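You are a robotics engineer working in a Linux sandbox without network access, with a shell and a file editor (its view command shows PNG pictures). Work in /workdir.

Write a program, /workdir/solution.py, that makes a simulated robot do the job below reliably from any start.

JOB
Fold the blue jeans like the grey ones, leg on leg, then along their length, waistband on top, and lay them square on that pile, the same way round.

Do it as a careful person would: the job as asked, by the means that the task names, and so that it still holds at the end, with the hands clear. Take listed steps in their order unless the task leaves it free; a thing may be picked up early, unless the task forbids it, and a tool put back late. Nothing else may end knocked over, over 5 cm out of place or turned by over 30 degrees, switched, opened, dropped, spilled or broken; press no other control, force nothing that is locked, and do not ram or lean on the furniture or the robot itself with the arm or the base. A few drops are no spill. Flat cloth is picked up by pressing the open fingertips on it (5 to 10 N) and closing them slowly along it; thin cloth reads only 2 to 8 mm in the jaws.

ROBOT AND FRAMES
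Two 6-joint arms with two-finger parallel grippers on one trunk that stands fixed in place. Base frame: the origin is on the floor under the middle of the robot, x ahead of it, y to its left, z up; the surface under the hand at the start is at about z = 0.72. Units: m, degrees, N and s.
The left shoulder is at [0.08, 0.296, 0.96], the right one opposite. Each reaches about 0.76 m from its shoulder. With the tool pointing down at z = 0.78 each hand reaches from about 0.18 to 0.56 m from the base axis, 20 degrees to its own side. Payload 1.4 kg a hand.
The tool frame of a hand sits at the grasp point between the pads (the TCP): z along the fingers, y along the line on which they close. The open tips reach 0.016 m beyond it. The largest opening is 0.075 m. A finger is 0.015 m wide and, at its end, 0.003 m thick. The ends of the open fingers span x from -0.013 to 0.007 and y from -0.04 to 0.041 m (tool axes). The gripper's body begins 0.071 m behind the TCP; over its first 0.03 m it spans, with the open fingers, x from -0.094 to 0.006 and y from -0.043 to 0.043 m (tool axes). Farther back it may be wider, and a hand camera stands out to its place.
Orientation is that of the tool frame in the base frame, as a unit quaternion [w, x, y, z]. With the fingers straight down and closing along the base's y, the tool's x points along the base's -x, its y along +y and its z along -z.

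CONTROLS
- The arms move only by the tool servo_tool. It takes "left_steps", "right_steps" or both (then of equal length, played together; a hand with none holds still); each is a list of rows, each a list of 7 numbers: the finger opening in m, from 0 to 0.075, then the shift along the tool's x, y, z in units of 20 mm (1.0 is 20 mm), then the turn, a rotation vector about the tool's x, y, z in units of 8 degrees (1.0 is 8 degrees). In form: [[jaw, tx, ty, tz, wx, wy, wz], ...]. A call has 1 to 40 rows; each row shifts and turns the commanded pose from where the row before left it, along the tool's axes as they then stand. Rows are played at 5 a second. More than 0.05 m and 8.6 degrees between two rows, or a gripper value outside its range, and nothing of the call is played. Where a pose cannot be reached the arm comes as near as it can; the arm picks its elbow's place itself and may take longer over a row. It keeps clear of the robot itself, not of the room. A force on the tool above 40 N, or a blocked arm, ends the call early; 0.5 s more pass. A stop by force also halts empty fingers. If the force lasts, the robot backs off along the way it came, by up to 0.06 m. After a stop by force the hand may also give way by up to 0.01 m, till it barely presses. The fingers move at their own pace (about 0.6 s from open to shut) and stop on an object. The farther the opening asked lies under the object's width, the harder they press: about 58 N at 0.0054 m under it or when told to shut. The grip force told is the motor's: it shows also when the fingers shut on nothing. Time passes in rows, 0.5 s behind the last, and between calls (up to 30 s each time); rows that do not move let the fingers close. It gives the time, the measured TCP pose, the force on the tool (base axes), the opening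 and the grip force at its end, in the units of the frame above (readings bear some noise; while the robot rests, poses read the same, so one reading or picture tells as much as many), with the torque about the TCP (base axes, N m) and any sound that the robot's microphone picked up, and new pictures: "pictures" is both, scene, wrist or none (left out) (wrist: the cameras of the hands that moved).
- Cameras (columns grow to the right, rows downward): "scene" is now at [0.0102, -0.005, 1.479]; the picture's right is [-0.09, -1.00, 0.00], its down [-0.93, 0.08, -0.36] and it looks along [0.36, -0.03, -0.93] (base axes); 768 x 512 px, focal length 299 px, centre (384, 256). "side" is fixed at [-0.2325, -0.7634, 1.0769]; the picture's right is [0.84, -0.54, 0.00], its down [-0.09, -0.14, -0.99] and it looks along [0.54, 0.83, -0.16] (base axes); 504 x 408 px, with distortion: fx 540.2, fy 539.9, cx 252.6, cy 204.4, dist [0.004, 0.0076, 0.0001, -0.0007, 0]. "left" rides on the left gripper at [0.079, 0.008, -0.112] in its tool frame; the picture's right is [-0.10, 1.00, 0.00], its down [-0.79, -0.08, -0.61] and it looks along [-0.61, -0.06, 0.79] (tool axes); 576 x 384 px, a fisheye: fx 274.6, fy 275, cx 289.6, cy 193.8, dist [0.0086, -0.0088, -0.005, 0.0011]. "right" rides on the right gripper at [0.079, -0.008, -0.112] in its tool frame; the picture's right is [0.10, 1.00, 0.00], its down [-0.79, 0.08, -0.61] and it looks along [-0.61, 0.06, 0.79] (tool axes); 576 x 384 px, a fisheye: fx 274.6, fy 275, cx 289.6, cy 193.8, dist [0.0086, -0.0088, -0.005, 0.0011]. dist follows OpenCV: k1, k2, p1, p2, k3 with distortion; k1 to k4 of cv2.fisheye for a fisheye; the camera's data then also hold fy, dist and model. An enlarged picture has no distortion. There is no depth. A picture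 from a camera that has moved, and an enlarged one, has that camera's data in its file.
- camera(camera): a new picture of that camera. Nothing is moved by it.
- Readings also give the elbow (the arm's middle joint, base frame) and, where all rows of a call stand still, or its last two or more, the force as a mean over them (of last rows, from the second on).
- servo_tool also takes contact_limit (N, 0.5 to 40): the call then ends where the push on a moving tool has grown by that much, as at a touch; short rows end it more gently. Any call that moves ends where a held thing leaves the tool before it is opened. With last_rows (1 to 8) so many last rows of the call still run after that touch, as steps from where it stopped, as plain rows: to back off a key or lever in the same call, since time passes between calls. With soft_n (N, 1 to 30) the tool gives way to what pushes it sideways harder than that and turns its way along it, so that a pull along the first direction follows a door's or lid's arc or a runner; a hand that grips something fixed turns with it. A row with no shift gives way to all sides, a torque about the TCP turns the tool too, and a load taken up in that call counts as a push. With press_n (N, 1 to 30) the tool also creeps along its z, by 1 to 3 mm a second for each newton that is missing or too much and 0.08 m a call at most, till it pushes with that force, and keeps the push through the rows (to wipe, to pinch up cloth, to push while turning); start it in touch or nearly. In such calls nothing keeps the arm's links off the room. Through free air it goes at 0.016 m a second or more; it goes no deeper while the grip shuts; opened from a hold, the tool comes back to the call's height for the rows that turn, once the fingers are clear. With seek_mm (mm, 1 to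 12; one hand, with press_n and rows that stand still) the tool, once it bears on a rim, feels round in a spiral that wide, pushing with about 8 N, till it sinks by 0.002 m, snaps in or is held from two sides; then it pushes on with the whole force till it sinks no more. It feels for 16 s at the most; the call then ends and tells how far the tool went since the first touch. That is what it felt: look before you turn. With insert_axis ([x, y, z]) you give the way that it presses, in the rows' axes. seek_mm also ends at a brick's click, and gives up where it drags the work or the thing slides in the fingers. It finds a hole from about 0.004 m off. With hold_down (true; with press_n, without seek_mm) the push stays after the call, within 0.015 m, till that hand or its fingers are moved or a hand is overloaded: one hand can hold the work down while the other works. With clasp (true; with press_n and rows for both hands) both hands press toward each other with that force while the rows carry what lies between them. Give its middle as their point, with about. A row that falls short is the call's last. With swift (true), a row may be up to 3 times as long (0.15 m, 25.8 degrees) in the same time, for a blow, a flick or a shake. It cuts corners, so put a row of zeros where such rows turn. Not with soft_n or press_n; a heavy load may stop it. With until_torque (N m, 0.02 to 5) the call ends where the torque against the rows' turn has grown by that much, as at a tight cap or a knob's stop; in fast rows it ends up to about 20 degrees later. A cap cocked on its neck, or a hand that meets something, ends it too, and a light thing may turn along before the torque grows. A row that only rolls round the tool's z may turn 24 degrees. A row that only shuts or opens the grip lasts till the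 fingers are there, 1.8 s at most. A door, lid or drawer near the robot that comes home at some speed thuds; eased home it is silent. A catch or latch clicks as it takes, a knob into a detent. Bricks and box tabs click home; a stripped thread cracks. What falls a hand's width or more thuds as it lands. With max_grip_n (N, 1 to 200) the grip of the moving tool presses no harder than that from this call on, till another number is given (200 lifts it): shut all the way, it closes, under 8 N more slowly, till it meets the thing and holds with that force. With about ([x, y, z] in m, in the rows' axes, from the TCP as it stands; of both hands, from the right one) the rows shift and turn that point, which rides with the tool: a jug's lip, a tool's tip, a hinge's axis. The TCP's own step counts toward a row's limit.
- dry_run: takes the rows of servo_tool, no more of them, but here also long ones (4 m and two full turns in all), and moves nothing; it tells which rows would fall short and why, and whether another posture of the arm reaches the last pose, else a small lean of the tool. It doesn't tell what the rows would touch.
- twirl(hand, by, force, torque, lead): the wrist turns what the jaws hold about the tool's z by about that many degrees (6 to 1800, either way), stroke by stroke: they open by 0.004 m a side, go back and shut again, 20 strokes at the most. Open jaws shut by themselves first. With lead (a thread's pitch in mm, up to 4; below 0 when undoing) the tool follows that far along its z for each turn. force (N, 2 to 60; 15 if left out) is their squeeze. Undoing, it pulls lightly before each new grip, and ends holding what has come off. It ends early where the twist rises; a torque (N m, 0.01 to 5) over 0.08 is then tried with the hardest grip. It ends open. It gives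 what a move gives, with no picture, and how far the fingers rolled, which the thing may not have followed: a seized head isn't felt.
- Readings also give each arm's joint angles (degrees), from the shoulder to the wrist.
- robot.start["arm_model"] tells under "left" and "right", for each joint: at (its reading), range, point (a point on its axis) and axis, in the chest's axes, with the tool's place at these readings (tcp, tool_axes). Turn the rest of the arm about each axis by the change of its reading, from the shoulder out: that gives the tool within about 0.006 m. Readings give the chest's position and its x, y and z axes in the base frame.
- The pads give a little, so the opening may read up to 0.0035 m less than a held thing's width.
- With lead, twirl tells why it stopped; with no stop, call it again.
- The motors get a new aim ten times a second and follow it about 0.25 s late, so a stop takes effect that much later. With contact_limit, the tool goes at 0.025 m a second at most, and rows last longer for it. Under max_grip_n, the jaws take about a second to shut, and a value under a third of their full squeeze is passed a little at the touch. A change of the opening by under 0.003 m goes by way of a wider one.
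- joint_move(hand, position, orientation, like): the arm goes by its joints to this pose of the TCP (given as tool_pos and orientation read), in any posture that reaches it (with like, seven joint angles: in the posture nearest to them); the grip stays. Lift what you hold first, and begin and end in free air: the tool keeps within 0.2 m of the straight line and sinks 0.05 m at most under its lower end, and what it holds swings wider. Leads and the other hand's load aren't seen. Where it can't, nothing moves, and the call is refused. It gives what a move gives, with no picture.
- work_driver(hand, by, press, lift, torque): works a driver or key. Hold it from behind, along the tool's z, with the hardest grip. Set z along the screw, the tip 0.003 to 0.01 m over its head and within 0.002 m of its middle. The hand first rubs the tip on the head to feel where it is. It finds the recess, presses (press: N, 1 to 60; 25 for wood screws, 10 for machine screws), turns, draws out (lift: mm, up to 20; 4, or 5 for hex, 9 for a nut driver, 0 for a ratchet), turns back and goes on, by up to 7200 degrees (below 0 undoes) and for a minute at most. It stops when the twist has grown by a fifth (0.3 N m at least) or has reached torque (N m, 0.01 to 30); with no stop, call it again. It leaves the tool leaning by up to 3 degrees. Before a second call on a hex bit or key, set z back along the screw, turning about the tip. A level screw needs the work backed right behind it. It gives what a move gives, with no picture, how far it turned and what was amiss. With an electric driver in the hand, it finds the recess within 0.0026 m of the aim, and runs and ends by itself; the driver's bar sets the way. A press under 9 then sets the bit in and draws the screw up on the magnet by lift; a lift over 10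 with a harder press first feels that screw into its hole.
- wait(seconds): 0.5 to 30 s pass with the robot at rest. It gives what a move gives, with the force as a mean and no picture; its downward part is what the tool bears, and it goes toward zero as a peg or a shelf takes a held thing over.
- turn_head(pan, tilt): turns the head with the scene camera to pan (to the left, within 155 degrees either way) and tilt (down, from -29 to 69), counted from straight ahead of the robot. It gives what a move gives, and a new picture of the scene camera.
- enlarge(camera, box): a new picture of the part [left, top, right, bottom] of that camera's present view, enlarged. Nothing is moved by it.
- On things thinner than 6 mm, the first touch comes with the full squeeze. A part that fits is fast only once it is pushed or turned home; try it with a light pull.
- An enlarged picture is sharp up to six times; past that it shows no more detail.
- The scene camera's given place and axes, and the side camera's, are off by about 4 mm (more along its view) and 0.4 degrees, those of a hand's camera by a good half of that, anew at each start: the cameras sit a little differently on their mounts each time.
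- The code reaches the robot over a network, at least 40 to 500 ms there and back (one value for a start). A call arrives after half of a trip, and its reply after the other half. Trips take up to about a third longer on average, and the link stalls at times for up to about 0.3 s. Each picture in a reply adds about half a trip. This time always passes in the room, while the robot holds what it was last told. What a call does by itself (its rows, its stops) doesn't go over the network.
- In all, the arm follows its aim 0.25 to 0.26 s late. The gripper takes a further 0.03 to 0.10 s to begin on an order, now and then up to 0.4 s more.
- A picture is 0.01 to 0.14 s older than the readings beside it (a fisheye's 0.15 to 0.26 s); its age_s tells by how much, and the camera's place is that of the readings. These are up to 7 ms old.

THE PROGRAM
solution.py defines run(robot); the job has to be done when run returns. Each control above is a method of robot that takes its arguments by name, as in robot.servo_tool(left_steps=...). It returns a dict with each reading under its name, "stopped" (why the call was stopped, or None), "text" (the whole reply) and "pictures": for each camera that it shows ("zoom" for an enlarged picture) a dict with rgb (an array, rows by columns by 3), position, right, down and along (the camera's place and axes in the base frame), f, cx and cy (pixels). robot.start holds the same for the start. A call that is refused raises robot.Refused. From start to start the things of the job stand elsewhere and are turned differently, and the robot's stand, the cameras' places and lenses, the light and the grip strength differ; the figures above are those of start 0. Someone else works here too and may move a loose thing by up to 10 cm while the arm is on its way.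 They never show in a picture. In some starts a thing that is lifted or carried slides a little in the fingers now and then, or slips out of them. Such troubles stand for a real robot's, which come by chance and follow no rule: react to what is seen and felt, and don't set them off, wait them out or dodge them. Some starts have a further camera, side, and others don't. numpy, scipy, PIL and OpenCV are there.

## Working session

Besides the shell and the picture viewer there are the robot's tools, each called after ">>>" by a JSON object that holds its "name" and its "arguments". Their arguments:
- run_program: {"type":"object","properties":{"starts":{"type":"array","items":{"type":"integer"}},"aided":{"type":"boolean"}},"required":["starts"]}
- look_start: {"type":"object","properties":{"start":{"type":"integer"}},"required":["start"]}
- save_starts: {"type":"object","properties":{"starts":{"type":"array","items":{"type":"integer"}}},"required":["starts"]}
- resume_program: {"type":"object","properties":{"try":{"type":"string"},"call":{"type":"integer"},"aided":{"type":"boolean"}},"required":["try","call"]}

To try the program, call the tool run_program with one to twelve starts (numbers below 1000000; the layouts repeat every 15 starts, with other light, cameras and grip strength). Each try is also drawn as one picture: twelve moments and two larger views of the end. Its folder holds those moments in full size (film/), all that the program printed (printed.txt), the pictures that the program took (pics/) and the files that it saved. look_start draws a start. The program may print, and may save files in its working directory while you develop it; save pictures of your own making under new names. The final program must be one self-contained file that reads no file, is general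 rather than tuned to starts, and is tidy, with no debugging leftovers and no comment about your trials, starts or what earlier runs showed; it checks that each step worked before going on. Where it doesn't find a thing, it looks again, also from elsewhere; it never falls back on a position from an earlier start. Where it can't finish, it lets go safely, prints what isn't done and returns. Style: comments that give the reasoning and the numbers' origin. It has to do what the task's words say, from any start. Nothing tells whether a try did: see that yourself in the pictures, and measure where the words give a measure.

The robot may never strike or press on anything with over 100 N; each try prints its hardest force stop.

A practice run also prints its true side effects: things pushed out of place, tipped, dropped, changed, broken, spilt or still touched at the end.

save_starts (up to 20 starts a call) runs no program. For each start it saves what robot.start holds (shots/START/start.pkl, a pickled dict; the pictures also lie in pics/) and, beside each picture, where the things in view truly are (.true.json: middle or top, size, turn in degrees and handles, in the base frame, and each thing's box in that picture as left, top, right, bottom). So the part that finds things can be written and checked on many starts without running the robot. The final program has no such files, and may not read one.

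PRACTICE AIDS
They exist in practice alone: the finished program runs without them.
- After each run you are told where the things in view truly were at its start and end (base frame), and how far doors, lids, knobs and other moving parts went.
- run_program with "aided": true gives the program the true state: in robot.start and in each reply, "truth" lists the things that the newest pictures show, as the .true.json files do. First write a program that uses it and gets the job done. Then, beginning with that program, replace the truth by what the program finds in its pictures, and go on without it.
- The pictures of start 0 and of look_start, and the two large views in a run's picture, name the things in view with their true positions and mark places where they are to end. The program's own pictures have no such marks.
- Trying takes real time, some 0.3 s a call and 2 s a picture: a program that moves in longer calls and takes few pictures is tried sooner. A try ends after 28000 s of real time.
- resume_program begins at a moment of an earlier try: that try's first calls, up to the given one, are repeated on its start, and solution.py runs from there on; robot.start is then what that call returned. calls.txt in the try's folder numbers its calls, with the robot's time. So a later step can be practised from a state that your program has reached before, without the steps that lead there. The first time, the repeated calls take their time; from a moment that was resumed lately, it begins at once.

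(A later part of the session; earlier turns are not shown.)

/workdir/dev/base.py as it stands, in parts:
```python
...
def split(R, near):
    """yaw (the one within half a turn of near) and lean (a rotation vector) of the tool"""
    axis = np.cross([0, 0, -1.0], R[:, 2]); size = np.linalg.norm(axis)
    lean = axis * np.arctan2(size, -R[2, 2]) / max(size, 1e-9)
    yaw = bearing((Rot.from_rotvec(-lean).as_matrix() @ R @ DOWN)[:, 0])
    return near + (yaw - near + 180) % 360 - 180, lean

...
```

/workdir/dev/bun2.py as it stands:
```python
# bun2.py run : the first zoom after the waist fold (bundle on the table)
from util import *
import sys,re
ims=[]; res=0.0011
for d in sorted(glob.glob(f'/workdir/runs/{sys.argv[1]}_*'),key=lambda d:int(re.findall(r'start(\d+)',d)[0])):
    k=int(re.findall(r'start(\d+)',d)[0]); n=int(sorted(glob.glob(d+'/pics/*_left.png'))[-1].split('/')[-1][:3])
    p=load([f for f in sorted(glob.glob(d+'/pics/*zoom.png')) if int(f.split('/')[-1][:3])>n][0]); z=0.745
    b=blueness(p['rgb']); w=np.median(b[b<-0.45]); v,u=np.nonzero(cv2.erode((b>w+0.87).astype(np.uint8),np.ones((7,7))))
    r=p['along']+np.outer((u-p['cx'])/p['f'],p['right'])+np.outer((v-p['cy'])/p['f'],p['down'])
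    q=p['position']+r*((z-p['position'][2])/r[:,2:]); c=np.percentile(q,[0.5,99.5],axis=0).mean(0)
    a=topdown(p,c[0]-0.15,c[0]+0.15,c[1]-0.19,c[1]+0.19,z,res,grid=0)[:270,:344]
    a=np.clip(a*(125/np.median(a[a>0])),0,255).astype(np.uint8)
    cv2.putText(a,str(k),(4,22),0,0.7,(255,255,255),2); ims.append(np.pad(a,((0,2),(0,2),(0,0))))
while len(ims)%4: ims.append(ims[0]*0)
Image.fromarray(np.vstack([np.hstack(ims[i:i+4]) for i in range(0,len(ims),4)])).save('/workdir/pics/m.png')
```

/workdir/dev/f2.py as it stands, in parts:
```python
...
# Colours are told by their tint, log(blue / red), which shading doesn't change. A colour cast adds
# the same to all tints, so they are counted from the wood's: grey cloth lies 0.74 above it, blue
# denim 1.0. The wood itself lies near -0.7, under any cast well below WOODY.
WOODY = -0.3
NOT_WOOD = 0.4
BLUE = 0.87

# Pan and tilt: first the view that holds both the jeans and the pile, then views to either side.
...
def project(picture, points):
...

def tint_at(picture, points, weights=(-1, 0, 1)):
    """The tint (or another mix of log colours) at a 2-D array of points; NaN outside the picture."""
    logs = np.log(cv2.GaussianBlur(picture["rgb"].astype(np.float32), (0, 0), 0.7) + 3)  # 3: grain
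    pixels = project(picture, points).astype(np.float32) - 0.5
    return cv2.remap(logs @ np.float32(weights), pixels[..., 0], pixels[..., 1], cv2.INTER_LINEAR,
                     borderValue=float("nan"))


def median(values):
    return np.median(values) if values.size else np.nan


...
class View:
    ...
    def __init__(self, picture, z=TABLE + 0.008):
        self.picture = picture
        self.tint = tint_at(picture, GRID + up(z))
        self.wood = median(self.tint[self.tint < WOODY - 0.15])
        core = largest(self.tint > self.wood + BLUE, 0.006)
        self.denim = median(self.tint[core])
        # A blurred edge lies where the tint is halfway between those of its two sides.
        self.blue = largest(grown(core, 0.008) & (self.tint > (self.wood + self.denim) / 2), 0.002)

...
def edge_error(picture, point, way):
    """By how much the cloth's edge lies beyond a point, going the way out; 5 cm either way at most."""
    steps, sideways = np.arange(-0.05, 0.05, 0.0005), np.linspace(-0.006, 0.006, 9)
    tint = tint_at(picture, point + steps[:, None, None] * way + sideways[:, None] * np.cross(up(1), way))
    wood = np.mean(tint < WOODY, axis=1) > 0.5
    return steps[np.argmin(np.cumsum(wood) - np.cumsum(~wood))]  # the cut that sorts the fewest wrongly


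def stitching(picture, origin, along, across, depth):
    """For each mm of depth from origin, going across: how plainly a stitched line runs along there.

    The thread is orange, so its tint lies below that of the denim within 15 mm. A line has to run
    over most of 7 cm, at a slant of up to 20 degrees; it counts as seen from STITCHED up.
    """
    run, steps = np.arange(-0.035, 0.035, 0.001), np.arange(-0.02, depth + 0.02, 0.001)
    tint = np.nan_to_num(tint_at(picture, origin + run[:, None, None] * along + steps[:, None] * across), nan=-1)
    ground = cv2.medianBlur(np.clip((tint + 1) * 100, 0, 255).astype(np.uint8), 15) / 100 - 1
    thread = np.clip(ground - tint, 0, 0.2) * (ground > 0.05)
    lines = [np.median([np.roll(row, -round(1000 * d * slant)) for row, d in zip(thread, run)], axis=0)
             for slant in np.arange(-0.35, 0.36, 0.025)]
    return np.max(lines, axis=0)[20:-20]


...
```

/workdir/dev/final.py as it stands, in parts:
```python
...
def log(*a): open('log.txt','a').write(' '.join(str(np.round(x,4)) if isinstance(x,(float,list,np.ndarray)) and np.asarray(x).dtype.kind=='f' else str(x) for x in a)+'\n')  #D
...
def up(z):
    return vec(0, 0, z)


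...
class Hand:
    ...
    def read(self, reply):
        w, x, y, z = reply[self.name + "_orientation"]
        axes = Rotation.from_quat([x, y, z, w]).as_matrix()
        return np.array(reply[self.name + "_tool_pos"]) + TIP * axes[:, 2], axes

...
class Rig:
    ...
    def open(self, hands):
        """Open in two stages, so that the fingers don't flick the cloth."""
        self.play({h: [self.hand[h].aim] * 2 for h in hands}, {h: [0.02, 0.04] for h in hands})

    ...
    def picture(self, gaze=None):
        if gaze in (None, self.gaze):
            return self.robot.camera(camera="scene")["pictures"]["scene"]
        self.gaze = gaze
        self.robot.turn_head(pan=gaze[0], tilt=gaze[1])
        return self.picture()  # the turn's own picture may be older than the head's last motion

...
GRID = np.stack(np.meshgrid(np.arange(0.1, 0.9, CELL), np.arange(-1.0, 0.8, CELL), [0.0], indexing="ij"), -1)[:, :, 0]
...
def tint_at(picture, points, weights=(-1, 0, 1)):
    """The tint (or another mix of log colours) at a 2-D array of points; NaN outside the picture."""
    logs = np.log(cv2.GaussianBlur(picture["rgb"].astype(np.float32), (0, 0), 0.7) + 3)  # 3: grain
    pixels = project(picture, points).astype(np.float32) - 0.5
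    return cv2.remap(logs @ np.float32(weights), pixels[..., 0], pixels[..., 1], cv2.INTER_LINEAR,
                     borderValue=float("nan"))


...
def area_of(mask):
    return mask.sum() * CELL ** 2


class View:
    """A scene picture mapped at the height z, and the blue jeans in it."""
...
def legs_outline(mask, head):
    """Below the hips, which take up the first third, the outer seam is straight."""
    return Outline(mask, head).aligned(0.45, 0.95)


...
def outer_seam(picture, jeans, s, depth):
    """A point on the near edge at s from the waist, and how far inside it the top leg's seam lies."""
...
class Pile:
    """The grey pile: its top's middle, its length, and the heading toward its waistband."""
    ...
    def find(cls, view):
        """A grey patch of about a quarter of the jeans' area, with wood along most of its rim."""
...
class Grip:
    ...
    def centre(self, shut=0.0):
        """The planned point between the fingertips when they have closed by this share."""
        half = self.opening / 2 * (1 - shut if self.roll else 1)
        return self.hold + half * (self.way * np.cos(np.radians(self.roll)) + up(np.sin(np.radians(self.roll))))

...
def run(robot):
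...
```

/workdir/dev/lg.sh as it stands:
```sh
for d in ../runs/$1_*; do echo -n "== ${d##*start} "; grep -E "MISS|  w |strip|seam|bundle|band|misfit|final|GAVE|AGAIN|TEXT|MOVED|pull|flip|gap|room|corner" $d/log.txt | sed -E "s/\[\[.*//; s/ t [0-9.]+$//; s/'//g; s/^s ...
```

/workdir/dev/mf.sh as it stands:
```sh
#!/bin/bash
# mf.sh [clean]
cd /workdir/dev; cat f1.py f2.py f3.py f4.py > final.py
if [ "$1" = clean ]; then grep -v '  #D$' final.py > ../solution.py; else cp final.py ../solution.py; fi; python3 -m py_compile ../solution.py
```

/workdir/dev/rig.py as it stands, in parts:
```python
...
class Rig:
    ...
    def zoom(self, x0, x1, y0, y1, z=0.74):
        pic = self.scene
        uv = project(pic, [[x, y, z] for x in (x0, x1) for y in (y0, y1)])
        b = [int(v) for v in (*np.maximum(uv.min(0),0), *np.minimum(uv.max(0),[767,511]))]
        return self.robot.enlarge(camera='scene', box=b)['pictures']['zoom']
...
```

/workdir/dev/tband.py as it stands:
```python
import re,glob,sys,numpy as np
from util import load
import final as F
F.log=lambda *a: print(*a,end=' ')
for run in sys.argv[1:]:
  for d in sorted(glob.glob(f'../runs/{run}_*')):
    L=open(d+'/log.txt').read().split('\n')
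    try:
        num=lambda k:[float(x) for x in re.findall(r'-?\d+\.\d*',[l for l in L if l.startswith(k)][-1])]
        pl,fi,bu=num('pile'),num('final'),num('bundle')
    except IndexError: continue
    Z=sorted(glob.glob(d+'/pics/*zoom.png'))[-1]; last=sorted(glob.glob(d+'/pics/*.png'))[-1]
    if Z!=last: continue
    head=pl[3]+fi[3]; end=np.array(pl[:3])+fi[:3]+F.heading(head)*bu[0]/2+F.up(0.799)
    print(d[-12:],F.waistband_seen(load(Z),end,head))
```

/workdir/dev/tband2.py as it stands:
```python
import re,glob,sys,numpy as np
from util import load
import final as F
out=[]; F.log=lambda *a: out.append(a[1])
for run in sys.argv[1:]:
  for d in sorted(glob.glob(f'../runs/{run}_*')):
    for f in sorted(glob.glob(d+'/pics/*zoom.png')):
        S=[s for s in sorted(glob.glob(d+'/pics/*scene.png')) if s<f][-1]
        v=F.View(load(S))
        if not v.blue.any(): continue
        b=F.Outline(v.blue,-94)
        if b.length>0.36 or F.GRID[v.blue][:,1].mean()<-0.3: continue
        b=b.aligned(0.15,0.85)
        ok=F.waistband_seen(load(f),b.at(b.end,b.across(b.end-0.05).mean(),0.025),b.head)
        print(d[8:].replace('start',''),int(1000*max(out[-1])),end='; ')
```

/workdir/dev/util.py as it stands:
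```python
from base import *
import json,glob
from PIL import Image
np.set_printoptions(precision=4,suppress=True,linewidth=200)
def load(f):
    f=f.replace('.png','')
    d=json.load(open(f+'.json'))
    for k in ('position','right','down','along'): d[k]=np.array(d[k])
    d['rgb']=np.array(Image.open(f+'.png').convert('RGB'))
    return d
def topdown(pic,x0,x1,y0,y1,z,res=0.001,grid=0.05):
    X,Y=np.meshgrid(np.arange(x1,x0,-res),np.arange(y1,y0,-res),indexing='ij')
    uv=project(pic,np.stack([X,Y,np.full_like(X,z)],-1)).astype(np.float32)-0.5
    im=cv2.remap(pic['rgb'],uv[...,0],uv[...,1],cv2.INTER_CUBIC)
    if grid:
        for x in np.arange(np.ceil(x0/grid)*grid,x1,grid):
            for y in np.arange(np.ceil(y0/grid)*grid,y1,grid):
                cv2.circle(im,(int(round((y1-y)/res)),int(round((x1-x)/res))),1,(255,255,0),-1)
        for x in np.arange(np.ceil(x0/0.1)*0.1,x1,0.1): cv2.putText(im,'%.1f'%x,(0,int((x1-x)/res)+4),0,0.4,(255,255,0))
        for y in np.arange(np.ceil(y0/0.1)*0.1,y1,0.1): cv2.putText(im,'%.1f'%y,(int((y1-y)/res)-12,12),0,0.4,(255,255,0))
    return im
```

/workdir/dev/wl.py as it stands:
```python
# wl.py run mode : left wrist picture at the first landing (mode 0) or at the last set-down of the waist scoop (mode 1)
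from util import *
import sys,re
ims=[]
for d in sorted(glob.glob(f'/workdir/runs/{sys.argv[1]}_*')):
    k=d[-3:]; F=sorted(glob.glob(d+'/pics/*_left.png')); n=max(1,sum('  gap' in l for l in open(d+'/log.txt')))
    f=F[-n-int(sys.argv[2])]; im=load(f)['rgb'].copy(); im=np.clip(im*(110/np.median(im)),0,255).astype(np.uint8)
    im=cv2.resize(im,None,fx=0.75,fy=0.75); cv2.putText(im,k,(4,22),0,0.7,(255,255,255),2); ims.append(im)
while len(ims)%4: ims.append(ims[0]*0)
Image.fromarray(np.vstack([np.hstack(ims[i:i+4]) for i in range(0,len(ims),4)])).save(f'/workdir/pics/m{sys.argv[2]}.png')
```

```bash
cd /workdir/dev; bash lg.sh 044 | sed -E 's/corner 0.0[0-9]+: [0-9:]+;//g' | cut -c1-1500; python3 bun2.py 044; cp ../pics/m.png ../pics/m1.png; python3 fin.py 044 2>/dev/null; python3 wl.py 044 0
```

```text
== 279  w [L, R] [0.0034 0.0033];strip 0.723 0.1078; 8:24; 6:11; 5:67;   w [L] [0.0045]; room 0.094; w [R] [0.0048]; pull 0.175 ; gap 0.0040 w 0.0045 sg -0.000;bundle 0.2772 0.0487 0.1844 -90.9826; band [0.0243 0.1312 0.1596]; w [R] [0.0141]; flip 180; misfit [-0.0045 -0.0088] -5.4545;final [-0.0012 -0.0076] -4.0902; band [0.1049 0.118 0.0897];
== 280  w [L, R] [0.0022 0.0051]; MISS [L]; w [L] [0.0037];strip 0.7261 0.1113; 22:38; 29:73; 20:127;   w [L] [0.005]; room 0.065; room 0.101; w [R] [0.0028]; MISS [R]; w [R] [0.0055]; pull 0.000 ; gap 0.0215 w 0.005 sg 0.002;bundle 0.2768 0.0477 0.1865 -93.5212; band [0.0555 0.1333 0.1488]; w [R] [0.0133]; flip 0; misfit [-0.0214 -0.0061] 4.0889; misfit [-0.0036 -0.0019] 1.3553;final [-0.0039 0.0013] 1.9308; band [0.1117 0.1218 0.0734];
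== 281  w [L, R] [0.0022 0.0043]; MISS [L]; w [L] [0.0043];strip 0.7193 0.1058; 82:47; 110:79; 63:85;  strip 0.7164 0.1078; 89:1; 27:0; 4:47;   w [L] [0.006]; room 0.023; room 0.099; w [R] [0.0056]; pull 0.000 ; gap 0.0005 w 0.0053 sg -0.005;bundle 0.2684 0.0477 0.1862 -92.7352; band [0.1184 0.1055 0.1789]; w [R] [0.0145]; flip 0; misfit [-0.0052 0.] 3.8541;final [-0.0006 -0.0007] 4.764; band [0.1678 0.1786 0.1488];
== 282  w [L, R] [0.0043 0.002 ]; MISS [R]; w [R] [0.0035];strip 0.7332 0.1156; 85:1; 27:0; 94:0;   w [L] [0.0051]; room 0.069; room 0.100; w [R] [0.0055]; pull 0.000 ; gap -0.0010 w 0.0048 sg -0.002;bundle 0.2741 0.0501 0.1926 -94.0595; band [0.0074 0.0091 0.0104];GAVE UP the waistband is not to be seen on top of the folded jeans;
== 283  w [L, R] [0.0029 0.002 ]; MISS [R]; w [R] [0.0037];strip 0.7223 0.1071; 96:52; 119:58; 37:12;  strip 0.7167 0.1095; 29:1; 3:7; 4:27;   w [L] [0.0049]; room 0.066; room 0.098; w [R] [0.0045]; pull 0.025 ; gap -0.0270 w 0.0049 sg -0.007;bundle 0.286 0.0483 0.198 -90.0092; band [0.1365 0.1082 0.0851]; w [R] [0.0132]; flip 180; misfit [0.0126 0.0135] -16.3957; misfit [-0.0019 0.0016] -9.6402; misfit [-0.0008 -0.] -1.7897;final [0.0023 0.003] -0.8593; band [0.0767 0.0861 0.1111];
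== 284  w [L, R] [0.0052 0.0035];strip 0.7165 0.1047; 84:79; 103:87; 62:87;  strip 0.7103 0.1086; 114:0; 23:1; 6:64;   w [L] [0.0045]; room 0.089; w [R] [0.0078]; pull 0.225 ; gap 0.0045 w 0.0043 sg 0.001;bundle 0.262 0.0473 0.1858 -90.0532; band [0.1047 0.0906 0.1012]; w [R] [0.0139]; flip 180; misfit [-0.009 -0.0055] -4.4484;final [-0.0043 -0.0018] -2.34; band [0.1649 0.1883 0.1959];
== 285  w [L, R] [0.0038 0.0022]; MISS [R]; w [R] [0.0017]; MISS [R]; w [R] [0.0035];strip 0.7236 0.1072; 73:74; 95:86; 59:97;  strip 0.7218 0.1091; 3:4; 3:2; 5:55;   w [L] [0.005]; room 0.080; w [R] [0.0042]; pull 0.025 ; gap 0.0130 w 0.0051 sg 0.000;bundle 0.2693 0.0481 0.1883 -93.8945; band [0.16 0.129 0.128]; w [R] [0.0148]; flip 180; misfit [-0.001 -0.016] 0.0967;final [-0.0008 -0.0128] 1.279; band [0.1709 0.1856 0.1989];
== 286  w [L, R] [0.0017 0.0051]; MISS [L]; w [L] [0.0034];strip 0.7105 0.1034; 85:59; 105:90; 59:92;  strip 0.7095 0.1092; 18:1; 21:2; 7:84;   w [L] [0.0064]; room 0.081; w [R] [0.0039]; pull 0.100 ; gap -0.0065 w 0.0062 sg 0.002;bundle 0.2902 0.0484 0.1921 -89.873; band [0.1431 0.1679 0.095 ]; w [R] [0.0126]; flip 180; misfit [ 0.0383 -0.0015] 2.4805; misfit [ 0.0155 -0.0006] -0.5074;final [-0.011 -0.0033] 3.43; band [0.1632 0.1721 0.1875];
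== 287  w [L, R] [0.004 0.0049];strip 0.7144 0.1089; 24:45; 15:108; 9:85;   w [L] [0.005]; room 0.082; w [R] [0.004]; pull 0.325 ; gap 0.0065 w 0.004 sg -0.001;bundle 0.2701 0.0519 0.2057 -92.6681; band [0.0279 0.0961 0.1109]; w [R] [0.0126]; flip 180; misfit [0.0025 0.009] -2.7382;final [0.0053 0.0097] -3.5023; band [0.1766 0.1646 0.1733];
== 288  w [L, R] [0.0037 0.0046];strip 0.7229 0.1148; 57:47; 51:84; 37:114;   w [L] [0.0042]; room 0.096; w [R] [0.0058]; pull 0.000 ; gap 0.0325 w 0.0042 sg 0.001; gap 0.0080 w 0.0042 sg 0.001;bundle 0.2652 0.0509 0.2071 -93.2621; band [0.0089 0.1307 0.1778]; w [R] [0.0139]; flip 0; misfit [-0.0096 -0.0013] -1.5673;final [-0.0122 -0.0006] -2.34; band [0.0694 0.1775 0.1861];
== 290  w [L, R] [0.0066 0.0035];strip 0.7079 0.1139; 68:44; 60:94; 26:103;  strip 0.7092 0.1143; 58:36; 57:99; 26:104;   w [L] [0.0047]; room 0.063; room 0.093; w [R] [0.0056]; pull 0.000 ; gap 0.0385 w 0.0042 sg -0.002; gap 0.0110 w 0.0042 sg 0.001;bundle 0.2691 0.0516 0.2062 -91.7869; band [0.1673 0.1923 0.1992]; w [R] [0.0137]; flip 0; misfit [-0.0011 0.0128] 1.6626;final [-0.0045 0.014] 0.276; band [0.1549 0.1736 0.1682];
== 292  w [L, R] [0.0002 0.0046]; MISS [L]; w [L] [0.0022]; MISS [L]; w [L] [0.0036];strip 0.7127 0.1133; 0:0; 0:0; 5:34;   w [L] [0.0058]; room 0.080; w [R] [0.005]; pull 0.000 ; gap -0.0095 w 0.0059 sg -0.001;bundle 0.2642 0.0504 0.2011 -91.852; band [0.052 0.1441 0.176 ]; w [R] [0.0156]; flip 0; misfit [0.0063 0.0038] 1.5895;final [0.0052 0.0037] 0.0502; band [0.1382 0.1704 0.143 ];
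```

View /workdir/pics/m.png

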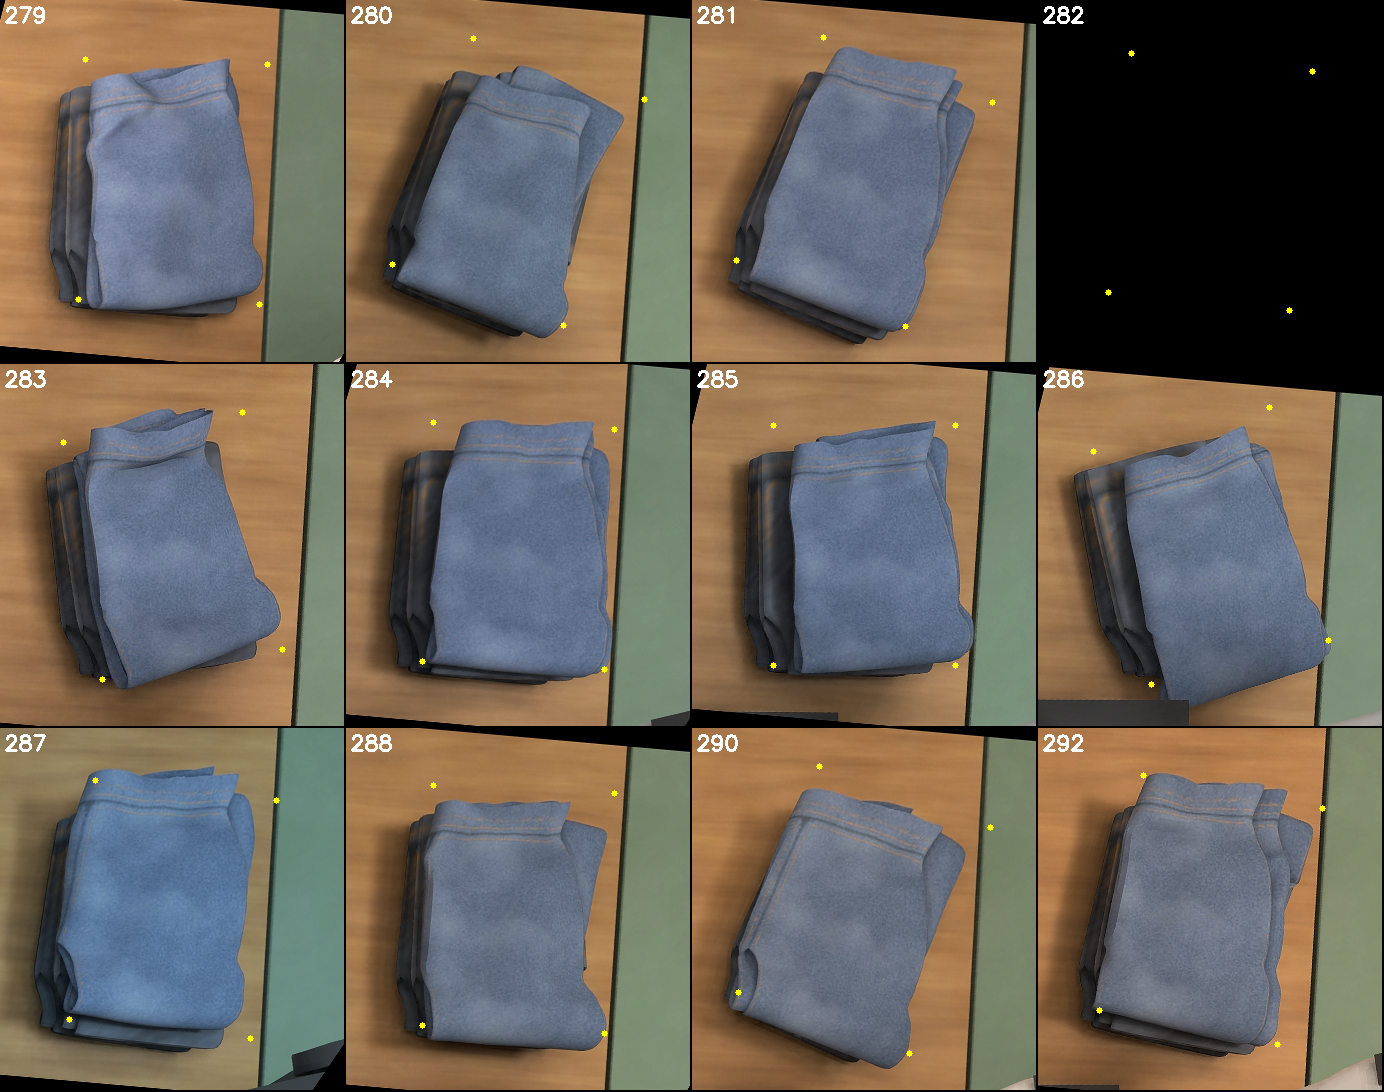

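View /workdir/pics/m1.png

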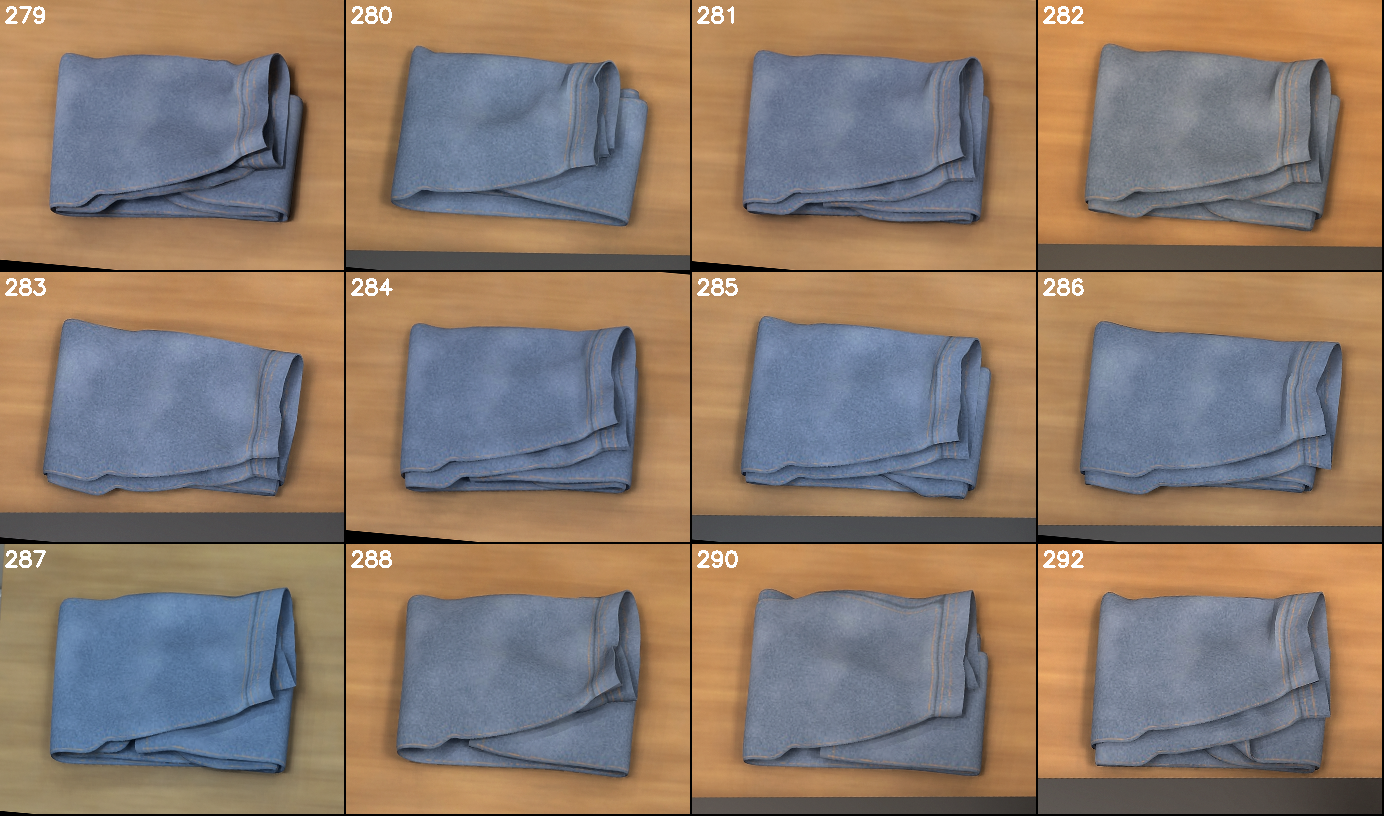

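```bash
cd /workdir/dev; cat > casts.py <<'E'
import glob,numpy as np,cv2,re
from util import load
import final as F
R={}
for d in sorted(glob.glob('../runs/0[2-4]*')):
    k=int(re.findall(r'start(\d+)',d)[0])
    for cam in ('scene','left','right'):
        fs=sorted(glob.glob(d+f'/pics/*_{cam}.png'))
        if len(fs)<3 or (k,cam) in R: continue
        p=load(fs[2 if cam=='scene' else 1])
        P=F.GRID[40:260:2,250:750:2]+F.up(0.725)
        t=F.tint_at(p,P); br=F.tint_at(p,P,(1/3,1/3,1/3)); t=t[np.isfinite(t)&(br>np.log(55))]
        h,e=np.histogram(t,np.arange(-1.6,1.2,0.02)); h=cv2.GaussianBlur(h.astype(np.float32)[None],(0,0),2)[0]
        w=e[:70][h[:70].argmax()]; m=e[:-1]>w+0.85; b=e[:-1][m][h[m].argmax()]
        R[k,cam]=(w,b)
for cam in ('scene','left','right'):
    a=np.array([(k,)+v for (k,c),v in R.items() if c==cam]); print(cam,len(a))
    for n,x in (('wood',a[:,1]),('denim',a[:,2]),('diff',a[:,2]-a[:,1])): print('  ',n,np.round(np.percentile(x,[0,1,5,50,95,99,100]),2),'sd %.3f'%x.std(),a[x.argmin(),0],a[x.argmax(),0])
E
python3 casts.py
```

```text
scene 159
   wood [-0.92 -0.85 -0.8  -0.7  -0.58 -0.54 -0.4 ] sd 0.072 282.0 287.0
   denim [0.08 0.13 0.18 0.26 0.38 0.41 0.54] sd 0.067 282.0 287.0
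   diff [0.92 0.92 0.94 0.98 1.   1.   1.  ] sd 0.019 11.0 4.0
left 159
   wood [-1.6  -1.6  -1.6  -0.68 -0.24 -0.22 -0.22] sd 0.289 123.0 122.0
   denim [0.02 0.08 0.14 0.28 0.62 0.64 0.64] sd 0.133 136.0 122.0
   diff [0.86 0.86 0.86 0.96 1.8  1.93 2.  ] sd 0.231 2.0 188.0
right 159
   wood [-0.94 -0.92 -0.88 -0.74 -0.6  -0.54 -0.22] sd 0.094 4.0 227.0
   denim [0.06 0.09 0.14 0.26 0.38 0.45 0.64] sd 0.079 114.0 227.0
   diff [0.86 0.86 0.9  1.   1.06 1.06 1.06] sd 0.039 227.0 9.0
```

```bash
cd /workdir/dev; cp final.py old_final.py; python3 - <<'E'
s=open('f2.py').read()
def rep(a,b):
    global s
    assert s.count(a)==1,(a,s.count(a))
    s=s.replace(a,b)
rep('''# the same to all tints, so they are counted from the wood's: grey cloth lies 0.74 above it, blue
# denim 1.0. The wood itself lies near -0.7, under any cast well below WOODY.
WOODY = -0.3
NOT_WOOD = 0.4
BLUE = 0.87
''','''# the same to all tints, so they are counted from the wood's in the same picture: grey cloth lies
# 0.74 above it, blue denim 1.0.
NOT_WOOD = 0.4
GREY = 0.74
BLUE = 0.87
''')
rep('''def tint_at(picture, points, weights=(-1, 0, 1)):
    """The tint (or another mix of log colours) at a 2-D array of points; NaN outside the picture."""
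    logs = np.log(cv2.GaussianBlur(picture["rgb"].astype(np.float32), (0, 0), 0.7) + 3)  # 3: grain
    pixels = project(picture, points).astype(np.float32) - 0.5
    return cv2.remap(logs @ np.float32(weights), pixels[..., 0], pixels[..., 1], cv2.INTER_LINEAR,
                     borderValue=float("nan"))


def median(values):
    return np.median(values) if values.size else np.nan
''','''def tints(picture, weights=(-1, 0, 1)):
    """Each pixel's tint, or another mix of its log colours. Adding 3 calms the grain in dark places."""
    return np.log(cv2.GaussianBlur(picture["rgb"].astype(np.float32), (0, 0), 0.7) + 3) @ np.float32(weights)


def tint_at(picture, points, weights=(-1, 0, 1)):
    """The same at a 2-D array of points; NaN outside the picture."""
    pixels = project(picture, points).astype(np.float32) - 0.5
    return cv2.remap(tints(picture, weights), pixels[..., 0], pixels[..., 1], cv2.INTER_LINEAR,
                     borderValue=float("nan"))


def median(values):
    return np.median(values) if values.size else np.nan


def wood_among(values):
    """The wood's tint: the table is the warmest thing that fills a twentieth of a view."""
    return median(values[values < np.nanpercentile(values, 5) + 0.3])
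''')
rep("        self.wood = median(self.tint[self.tint < WOODY - 0.15])","        self.wood = wood_among(self.tint)")
rep("    wood = np.mean(tint < WOODY, axis=1) > 0.5","    wood = np.mean(tint < wood_among(tints(picture)) + NOT_WOOD, axis=1) > 0.5")
rep('''    tint = np.nan_to_num(tint_at(picture, origin + run[:, None, None] * along + steps[:, None] * across), nan=-1)
    ground = cv2.medianBlur(np.clip((tint + 1) * 100, 0, 255).astype(np.uint8), 15) / 100 - 1
    thread = np.clip(ground - tint, 0, 0.2) * (ground > 0.05)
''','''    points = origin + run[:, None, None] * along + steps[:, None] * across
    tint = np.nan_to_num(tint_at(picture, points) - wood_among(tints(picture)))
    ground = cv2.medianBlur(np.clip(tint * 100, 0, 255).astype(np.uint8), 15) / 100
    thread = np.clip(ground - tint, 0, 0.2) * (ground > GREY)
''')
open('f2.py','w').write(s)
E
./mf.sh; cat > tcast.py <<'E'
import glob,numpy as np,cv2,re,sys
from util import load
import final as F, old_final as O
F.log=O.log=lambda *a:None
W={'scene':[], 'left':[], 'right':[], 'zoom':[]}; D=[]
for d in sorted(sum([glob.glob(f'../runs/{r}_*') for r in sys.argv[1:]],[])):
    k=d[-3:]; row={}
    for f in sorted(glob.glob(d+'/pics/*.png')):
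        cam=f.split('_')[-1][:-4]
        if cam=='side' or f.split('/')[-1][:3]=='000': continue
        p=load(f)
        if cam=='scene':
            t=F.tint_at(p,F.GRID+F.up(0.728)); w=F.wood_among(t); D.append(w-O.median(t[t<-0.45]))
        else: w=F.wood_among(F.tints(p))
        row.setdefault(cam,[]).append(w)
    print(k,*['%s %.2f..%.2f'%(c,min(v),max(v)) for c,v in sorted(row.items())])
print(np.percentile(D,[0,5,50,95,100]))
E
python3 tcast.py 043 044
```

```text
267 left -0.76..-0.69 right -0.71..-0.62 scene -0.75..-0.72 zoom -0.74..-0.71
268 left -0.69..-0.67 right -0.52..-0.40 scene -0.71..-0.68 zoom -0.71..-0.68
269 left -0.73..-0.69 right -0.77..-0.68 scene -0.78..-0.73 zoom -0.78..-0.75
270 left -0.75..-0.69 right -0.80..-0.69 scene -0.75..-0.71 zoom -0.74..-0.71
271 left -0.74..-0.70 right -0.81..-0.69 scene -0.73..-0.70 zoom -0.72..-0.69
272 left -0.77..-0.69 right -0.86..-0.77 scene -0.77..-0.72 zoom -0.83..-0.75
273 left -0.70..-0.65 right -0.73..-0.63 scene -0.66..-0.61 zoom -0.65..-0.62
274 left -0.77..-0.71 right -0.89..-0.80 scene -0.75..-0.72 zoom -0.74..-0.70
275 left -0.85..-0.77 right -0.82..-0.75 scene -0.84..-0.79 zoom -0.83..-0.80
276 left -0.78..-0.70 right -0.80..-0.73 scene -0.77..-0.75 zoom -0.79..-0.70
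277 left -0.77..-0.71 right -0.77..-0.68 scene -0.78..-0.74 zoom -0.77..-0.75
278 left -0.74..-0.65 right -0.72..-0.68 scene -0.67..-0.63 zoom -0.70..-0.62
279 left -0.68..-0.60 right -0.69..-0.62 scene -0.70..-0.68 zoom -0.73..-0.64
280 left -0.59..-0.52 right -0.67..-0.59 scene -0.70..-0.67 zoom -0.69..-0.67
281 left -0.65..-0.61 right -0.64..-0.56 scene -0.71..-0.65 zoom -0.70..-0.67
282 left -0.86..-0.81 right -0.87..-0.78 scene -0.94..-0.91 zoom -0.92..-0.90
283 left -0.74..-0.68 right -0.69..-0.57 scene -0.69..-0.66 zoom -0.68..-0.66
284 left -0.61..-0.57 right -0.60..-0.51 scene -0.65..-0.60 zoom -0.65..-0.62
285 left -0.66..-0.60 right -0.60..-0.49 scene -0.64..-0.62 zoom -0.64..-0.61
286 left -0.68..-0.62 right -0.66..-0.57 scene -0.68..-0.65 zoom -0.67..-0.65
287 left -0.64..-0.61 right -0.67..-0.58 scene -0.44..-0.38 zoom -0.43..-0.41
288 left -0.72..-0.67 right -0.79..-0.69 scene -0.74..-0.70 zoom -0.73..-0.70
290 left -0.89..-0.83 right -0.88..-0.78 scene -0.79..-0.75 zoom -0.79..-0.76
292 left -0.73..-0.69 right -0.73..-0.65 scene -0.81..-0.78 zoom -0.81..-0.78
[-0.0381 -0.0029 -0.0002  0.0105  0.0969]
```

```bash
cd /workdir/dev; cat > tcast2.py <<'E'
import glob,numpy as np,cv2,re,sys
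from util import load
import final as F, old_final as O
F.log=O.log=lambda *a:None
def cast(p,c,g=0):
    q=dict(p); q['rgb']=np.clip(p['rgb']*np.exp(np.array([-c/2,g,c/2])),0,255).astype(np.uint8); return q
for d in sorted(sum([glob.glob(f'../runs/{r}_*') for r in sys.argv[1:]],[])):
    S=sorted(glob.glob(d+'/pics/*scene.png')); Z=sorted(glob.glob(d+'/pics/*zoom.png')); p=load(S[2]); out=[]
    z=load(Z[0]); sp=load([s for s in S if s<Z[0]][-1])
    zb=load(Z[-1]); sb=load([s for s in S if s<Z[-1]][-1])
    for M,c,g in ((O,0,0),(F,0,0),(F,-0.35,0.05),(F,0.35,-0.05)):
        v=M.View(cast(p,c,g)); pl=M.Pile.find(v)
        j=M.legs_outline(M.View(cast(sp,c,g)).blue,-94)
        seam=[int(1000*M.outer_seam(cast(z,c,g),j,s,dp)[1]) for s,dp in ((0.16,0.125),(0.27,0.14),(0.53,0.11))]
        out.append('%.4f %s %s'%(M.area_of(v.blue),'None' if pl is None else '%.3f %.3f %.0f %.3f'%(*pl.centre[:2],pl.head,pl.length),seam))
    print(d[-3:],' | '.join(out))
E
python3 tcast2.py 044 2>&1 | cut -c1-260
```

```text
279 0.2146 0.380 -0.543 -2 0.263 [0, 0, 5] | 0.2146 0.380 -0.543 -2 0.263 [0, 0, 4] | 0.2147 0.379 -0.542 0 0.264 [0, 0, 5] | 0.2149 0.380 -0.543 -2 0.263 [0, 0, 5]
280 0.2161 0.403 -0.506 -19 0.262 [22, 29, 20] | 0.2161 0.403 -0.506 -19 0.262 [22, 29, 20] | 0.2161 0.403 -0.506 -19 0.262 [22, 29, 20] | 0.2161 0.403 -0.506 -19 0.261 [22, 29, 20]
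281 0.2125 0.478 -0.466 -21 0.263 [82, 110, 63] | 0.2125 0.478 -0.466 -21 0.263 [82, 110, 62] | 0.2126 0.478 -0.466 -21 0.263 [82, 110, 63] | 0.2127 0.479 -0.467 -22 0.262 [82, 110, 63]
282 0.2204 0.397 -0.501 -6 0.265 [0, 0, 0] | 0.2220 0.397 -0.501 -6 0.266 [0, 0, 0] | 0.2220 0.397 -0.501 -6 0.266 [0, 0, 0] | 0.2220 0.397 -0.501 -6 0.266 [0, 0, 0]
283 0.2139 0.382 -0.484 10 0.268 [96, 119, 0] | 0.2139 0.382 -0.484 10 0.268 [96, 119, 0] | 0.2139 0.382 -0.484 10 0.268 [96, 119, 0] | 0.2139 0.382 -0.484 10 0.268 [96, 119, 0]
284 0.2116 0.404 -0.610 -2 0.260 [84, 103, 62] | 0.2114 0.404 -0.610 -2 0.260 [84, 103, 62] | 0.2115 0.404 -0.610 -2 0.260 [84, 103, 62] | 0.2115 0.404 -0.610 -3 0.260 [84, 102, 62]
285 0.2145 0.359 -0.500 0 0.264 [73, 95, 59] | 0.2143 0.358 -0.498 1 0.265 [73, 95, 59] | 0.2144 0.359 -0.500 0 0.264 [73, 95, 59] | 0.2143 0.359 -0.501 0 0.264 [73, 95, 59]
286 0.2105 0.346 -0.508 13 0.271 [85, 105, 59] | 0.2105 0.346 -0.508 13 0.271 [85, 105, 59] | 0.2106 0.346 -0.508 13 0.271 [85, 105, 59] | 0.2105 0.346 -0.508 13 0.271 [85, 105, 59]
287 0.2128 0.400 -0.685 -6 0.262 [24, 15, 9] | 0.2078 0.399 -0.685 -6 0.261 [23, 15, 9] | 0.2082 0.400 -0.685 -6 0.261 [23, 15, 9] | 0.2084 0.400 -0.686 -6 0.261 [22, 15, 9]
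288 0.2151 0.406 -0.519 -3 0.264 [57, 51, 37] | 0.2152 0.406 -0.519 -3 0.264 [57, 52, 37] | 0.2152 0.406 -0.519 -3 0.264 [58, 51, 38] | 0.2152 0.406 -0.519 -3 0.264 [57, 51, 38]
290 0.2081 0.377 -0.564 -20 0.260 [68, 60, 26] | 0.2095 0.377 -0.564 -20 0.260 [68, 60, 26] | 0.2100 0.378 -0.567 -23 0.259 [68, 60, 26] | 0.2100 0.377 -0.564 -20 0.260 [68, 60, 26]
292 0.2152 0.382 -0.572 -11 0.262 [0, 0, 5] | 0.2152 0.382 -0.572 -11 0.262 [0, 0, 5] | 0.2153 0.382 -0.572 -11 0.262 [0, 0, 5] | 0.2152 0.382 -0.572 -11 0.262 [0, 0, 5]
```

```bash
cd /workdir/dev; python3 tband2.py 044 2>/dev/null; echo; python3 tband.py 044 042 | awk '{print $NF}' | tr '\n' ' '; cat > hp.py <<'E'
import glob,sys,re,numpy as np,cv2
from util import *
rows=[]
for d in sys.argv[1:]:
    d=glob.glob(f'../runs/*_start{d}')[-1]; L=open(d+'/log.txt').read().split('\n')
    n=sum('misfit' in l for l in L); S=sorted(glob.glob(d+'/pics/*scene.png'))
    c=[float(x) for x in re.findall(r'-?\d+\.\d*',[l for l in L if l.startswith('pile')][-1])]; h=np.radians(c[3]); ims=[]
    for f in S[-n-2:]:
        a=topdown(load(f),c[0]-0.22,c[0]+0.2,c[1]-0.2,c[1]+0.2,0.788,0.0012,grid=0)[:350,:333].copy()
        D=np.array([np.cos(h),np.sin(h)]); N=np.array([-D[1],D[0]])
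        for u,w in ((1,1),(1,-1),(-1,-1),(-1,1)):
            q=u*0.132*D+w*0.1*N; cv2.circle(a,(int((0.2-q[1])/0.0012),int((0.2-q[0])/0.0012)),3,(255,255,0),-1)
        cv2.putText(a,d[-3:],(4,22),0,0.7,(255,255,255),2); ims.append(a)
    while len(ims)<5: ims.append(ims[0]*0)
    rows.append(np.hstack(ims))
Image.fromarray(np.vstack(rows)).save('/workdir/pics/m.png')
E
python3 hp.py 286 271 283
```

```text
044_279 161; 044_280 151; 044_281 178; 044_282 178; 044_283 133; 044_284 104; 044_285 157; 044_286 176; 044_287 139; 044_288 170; 044_290 200; 044_292 182; 
True True True True True True True True True True True True True True True True False True True True True True True 
```

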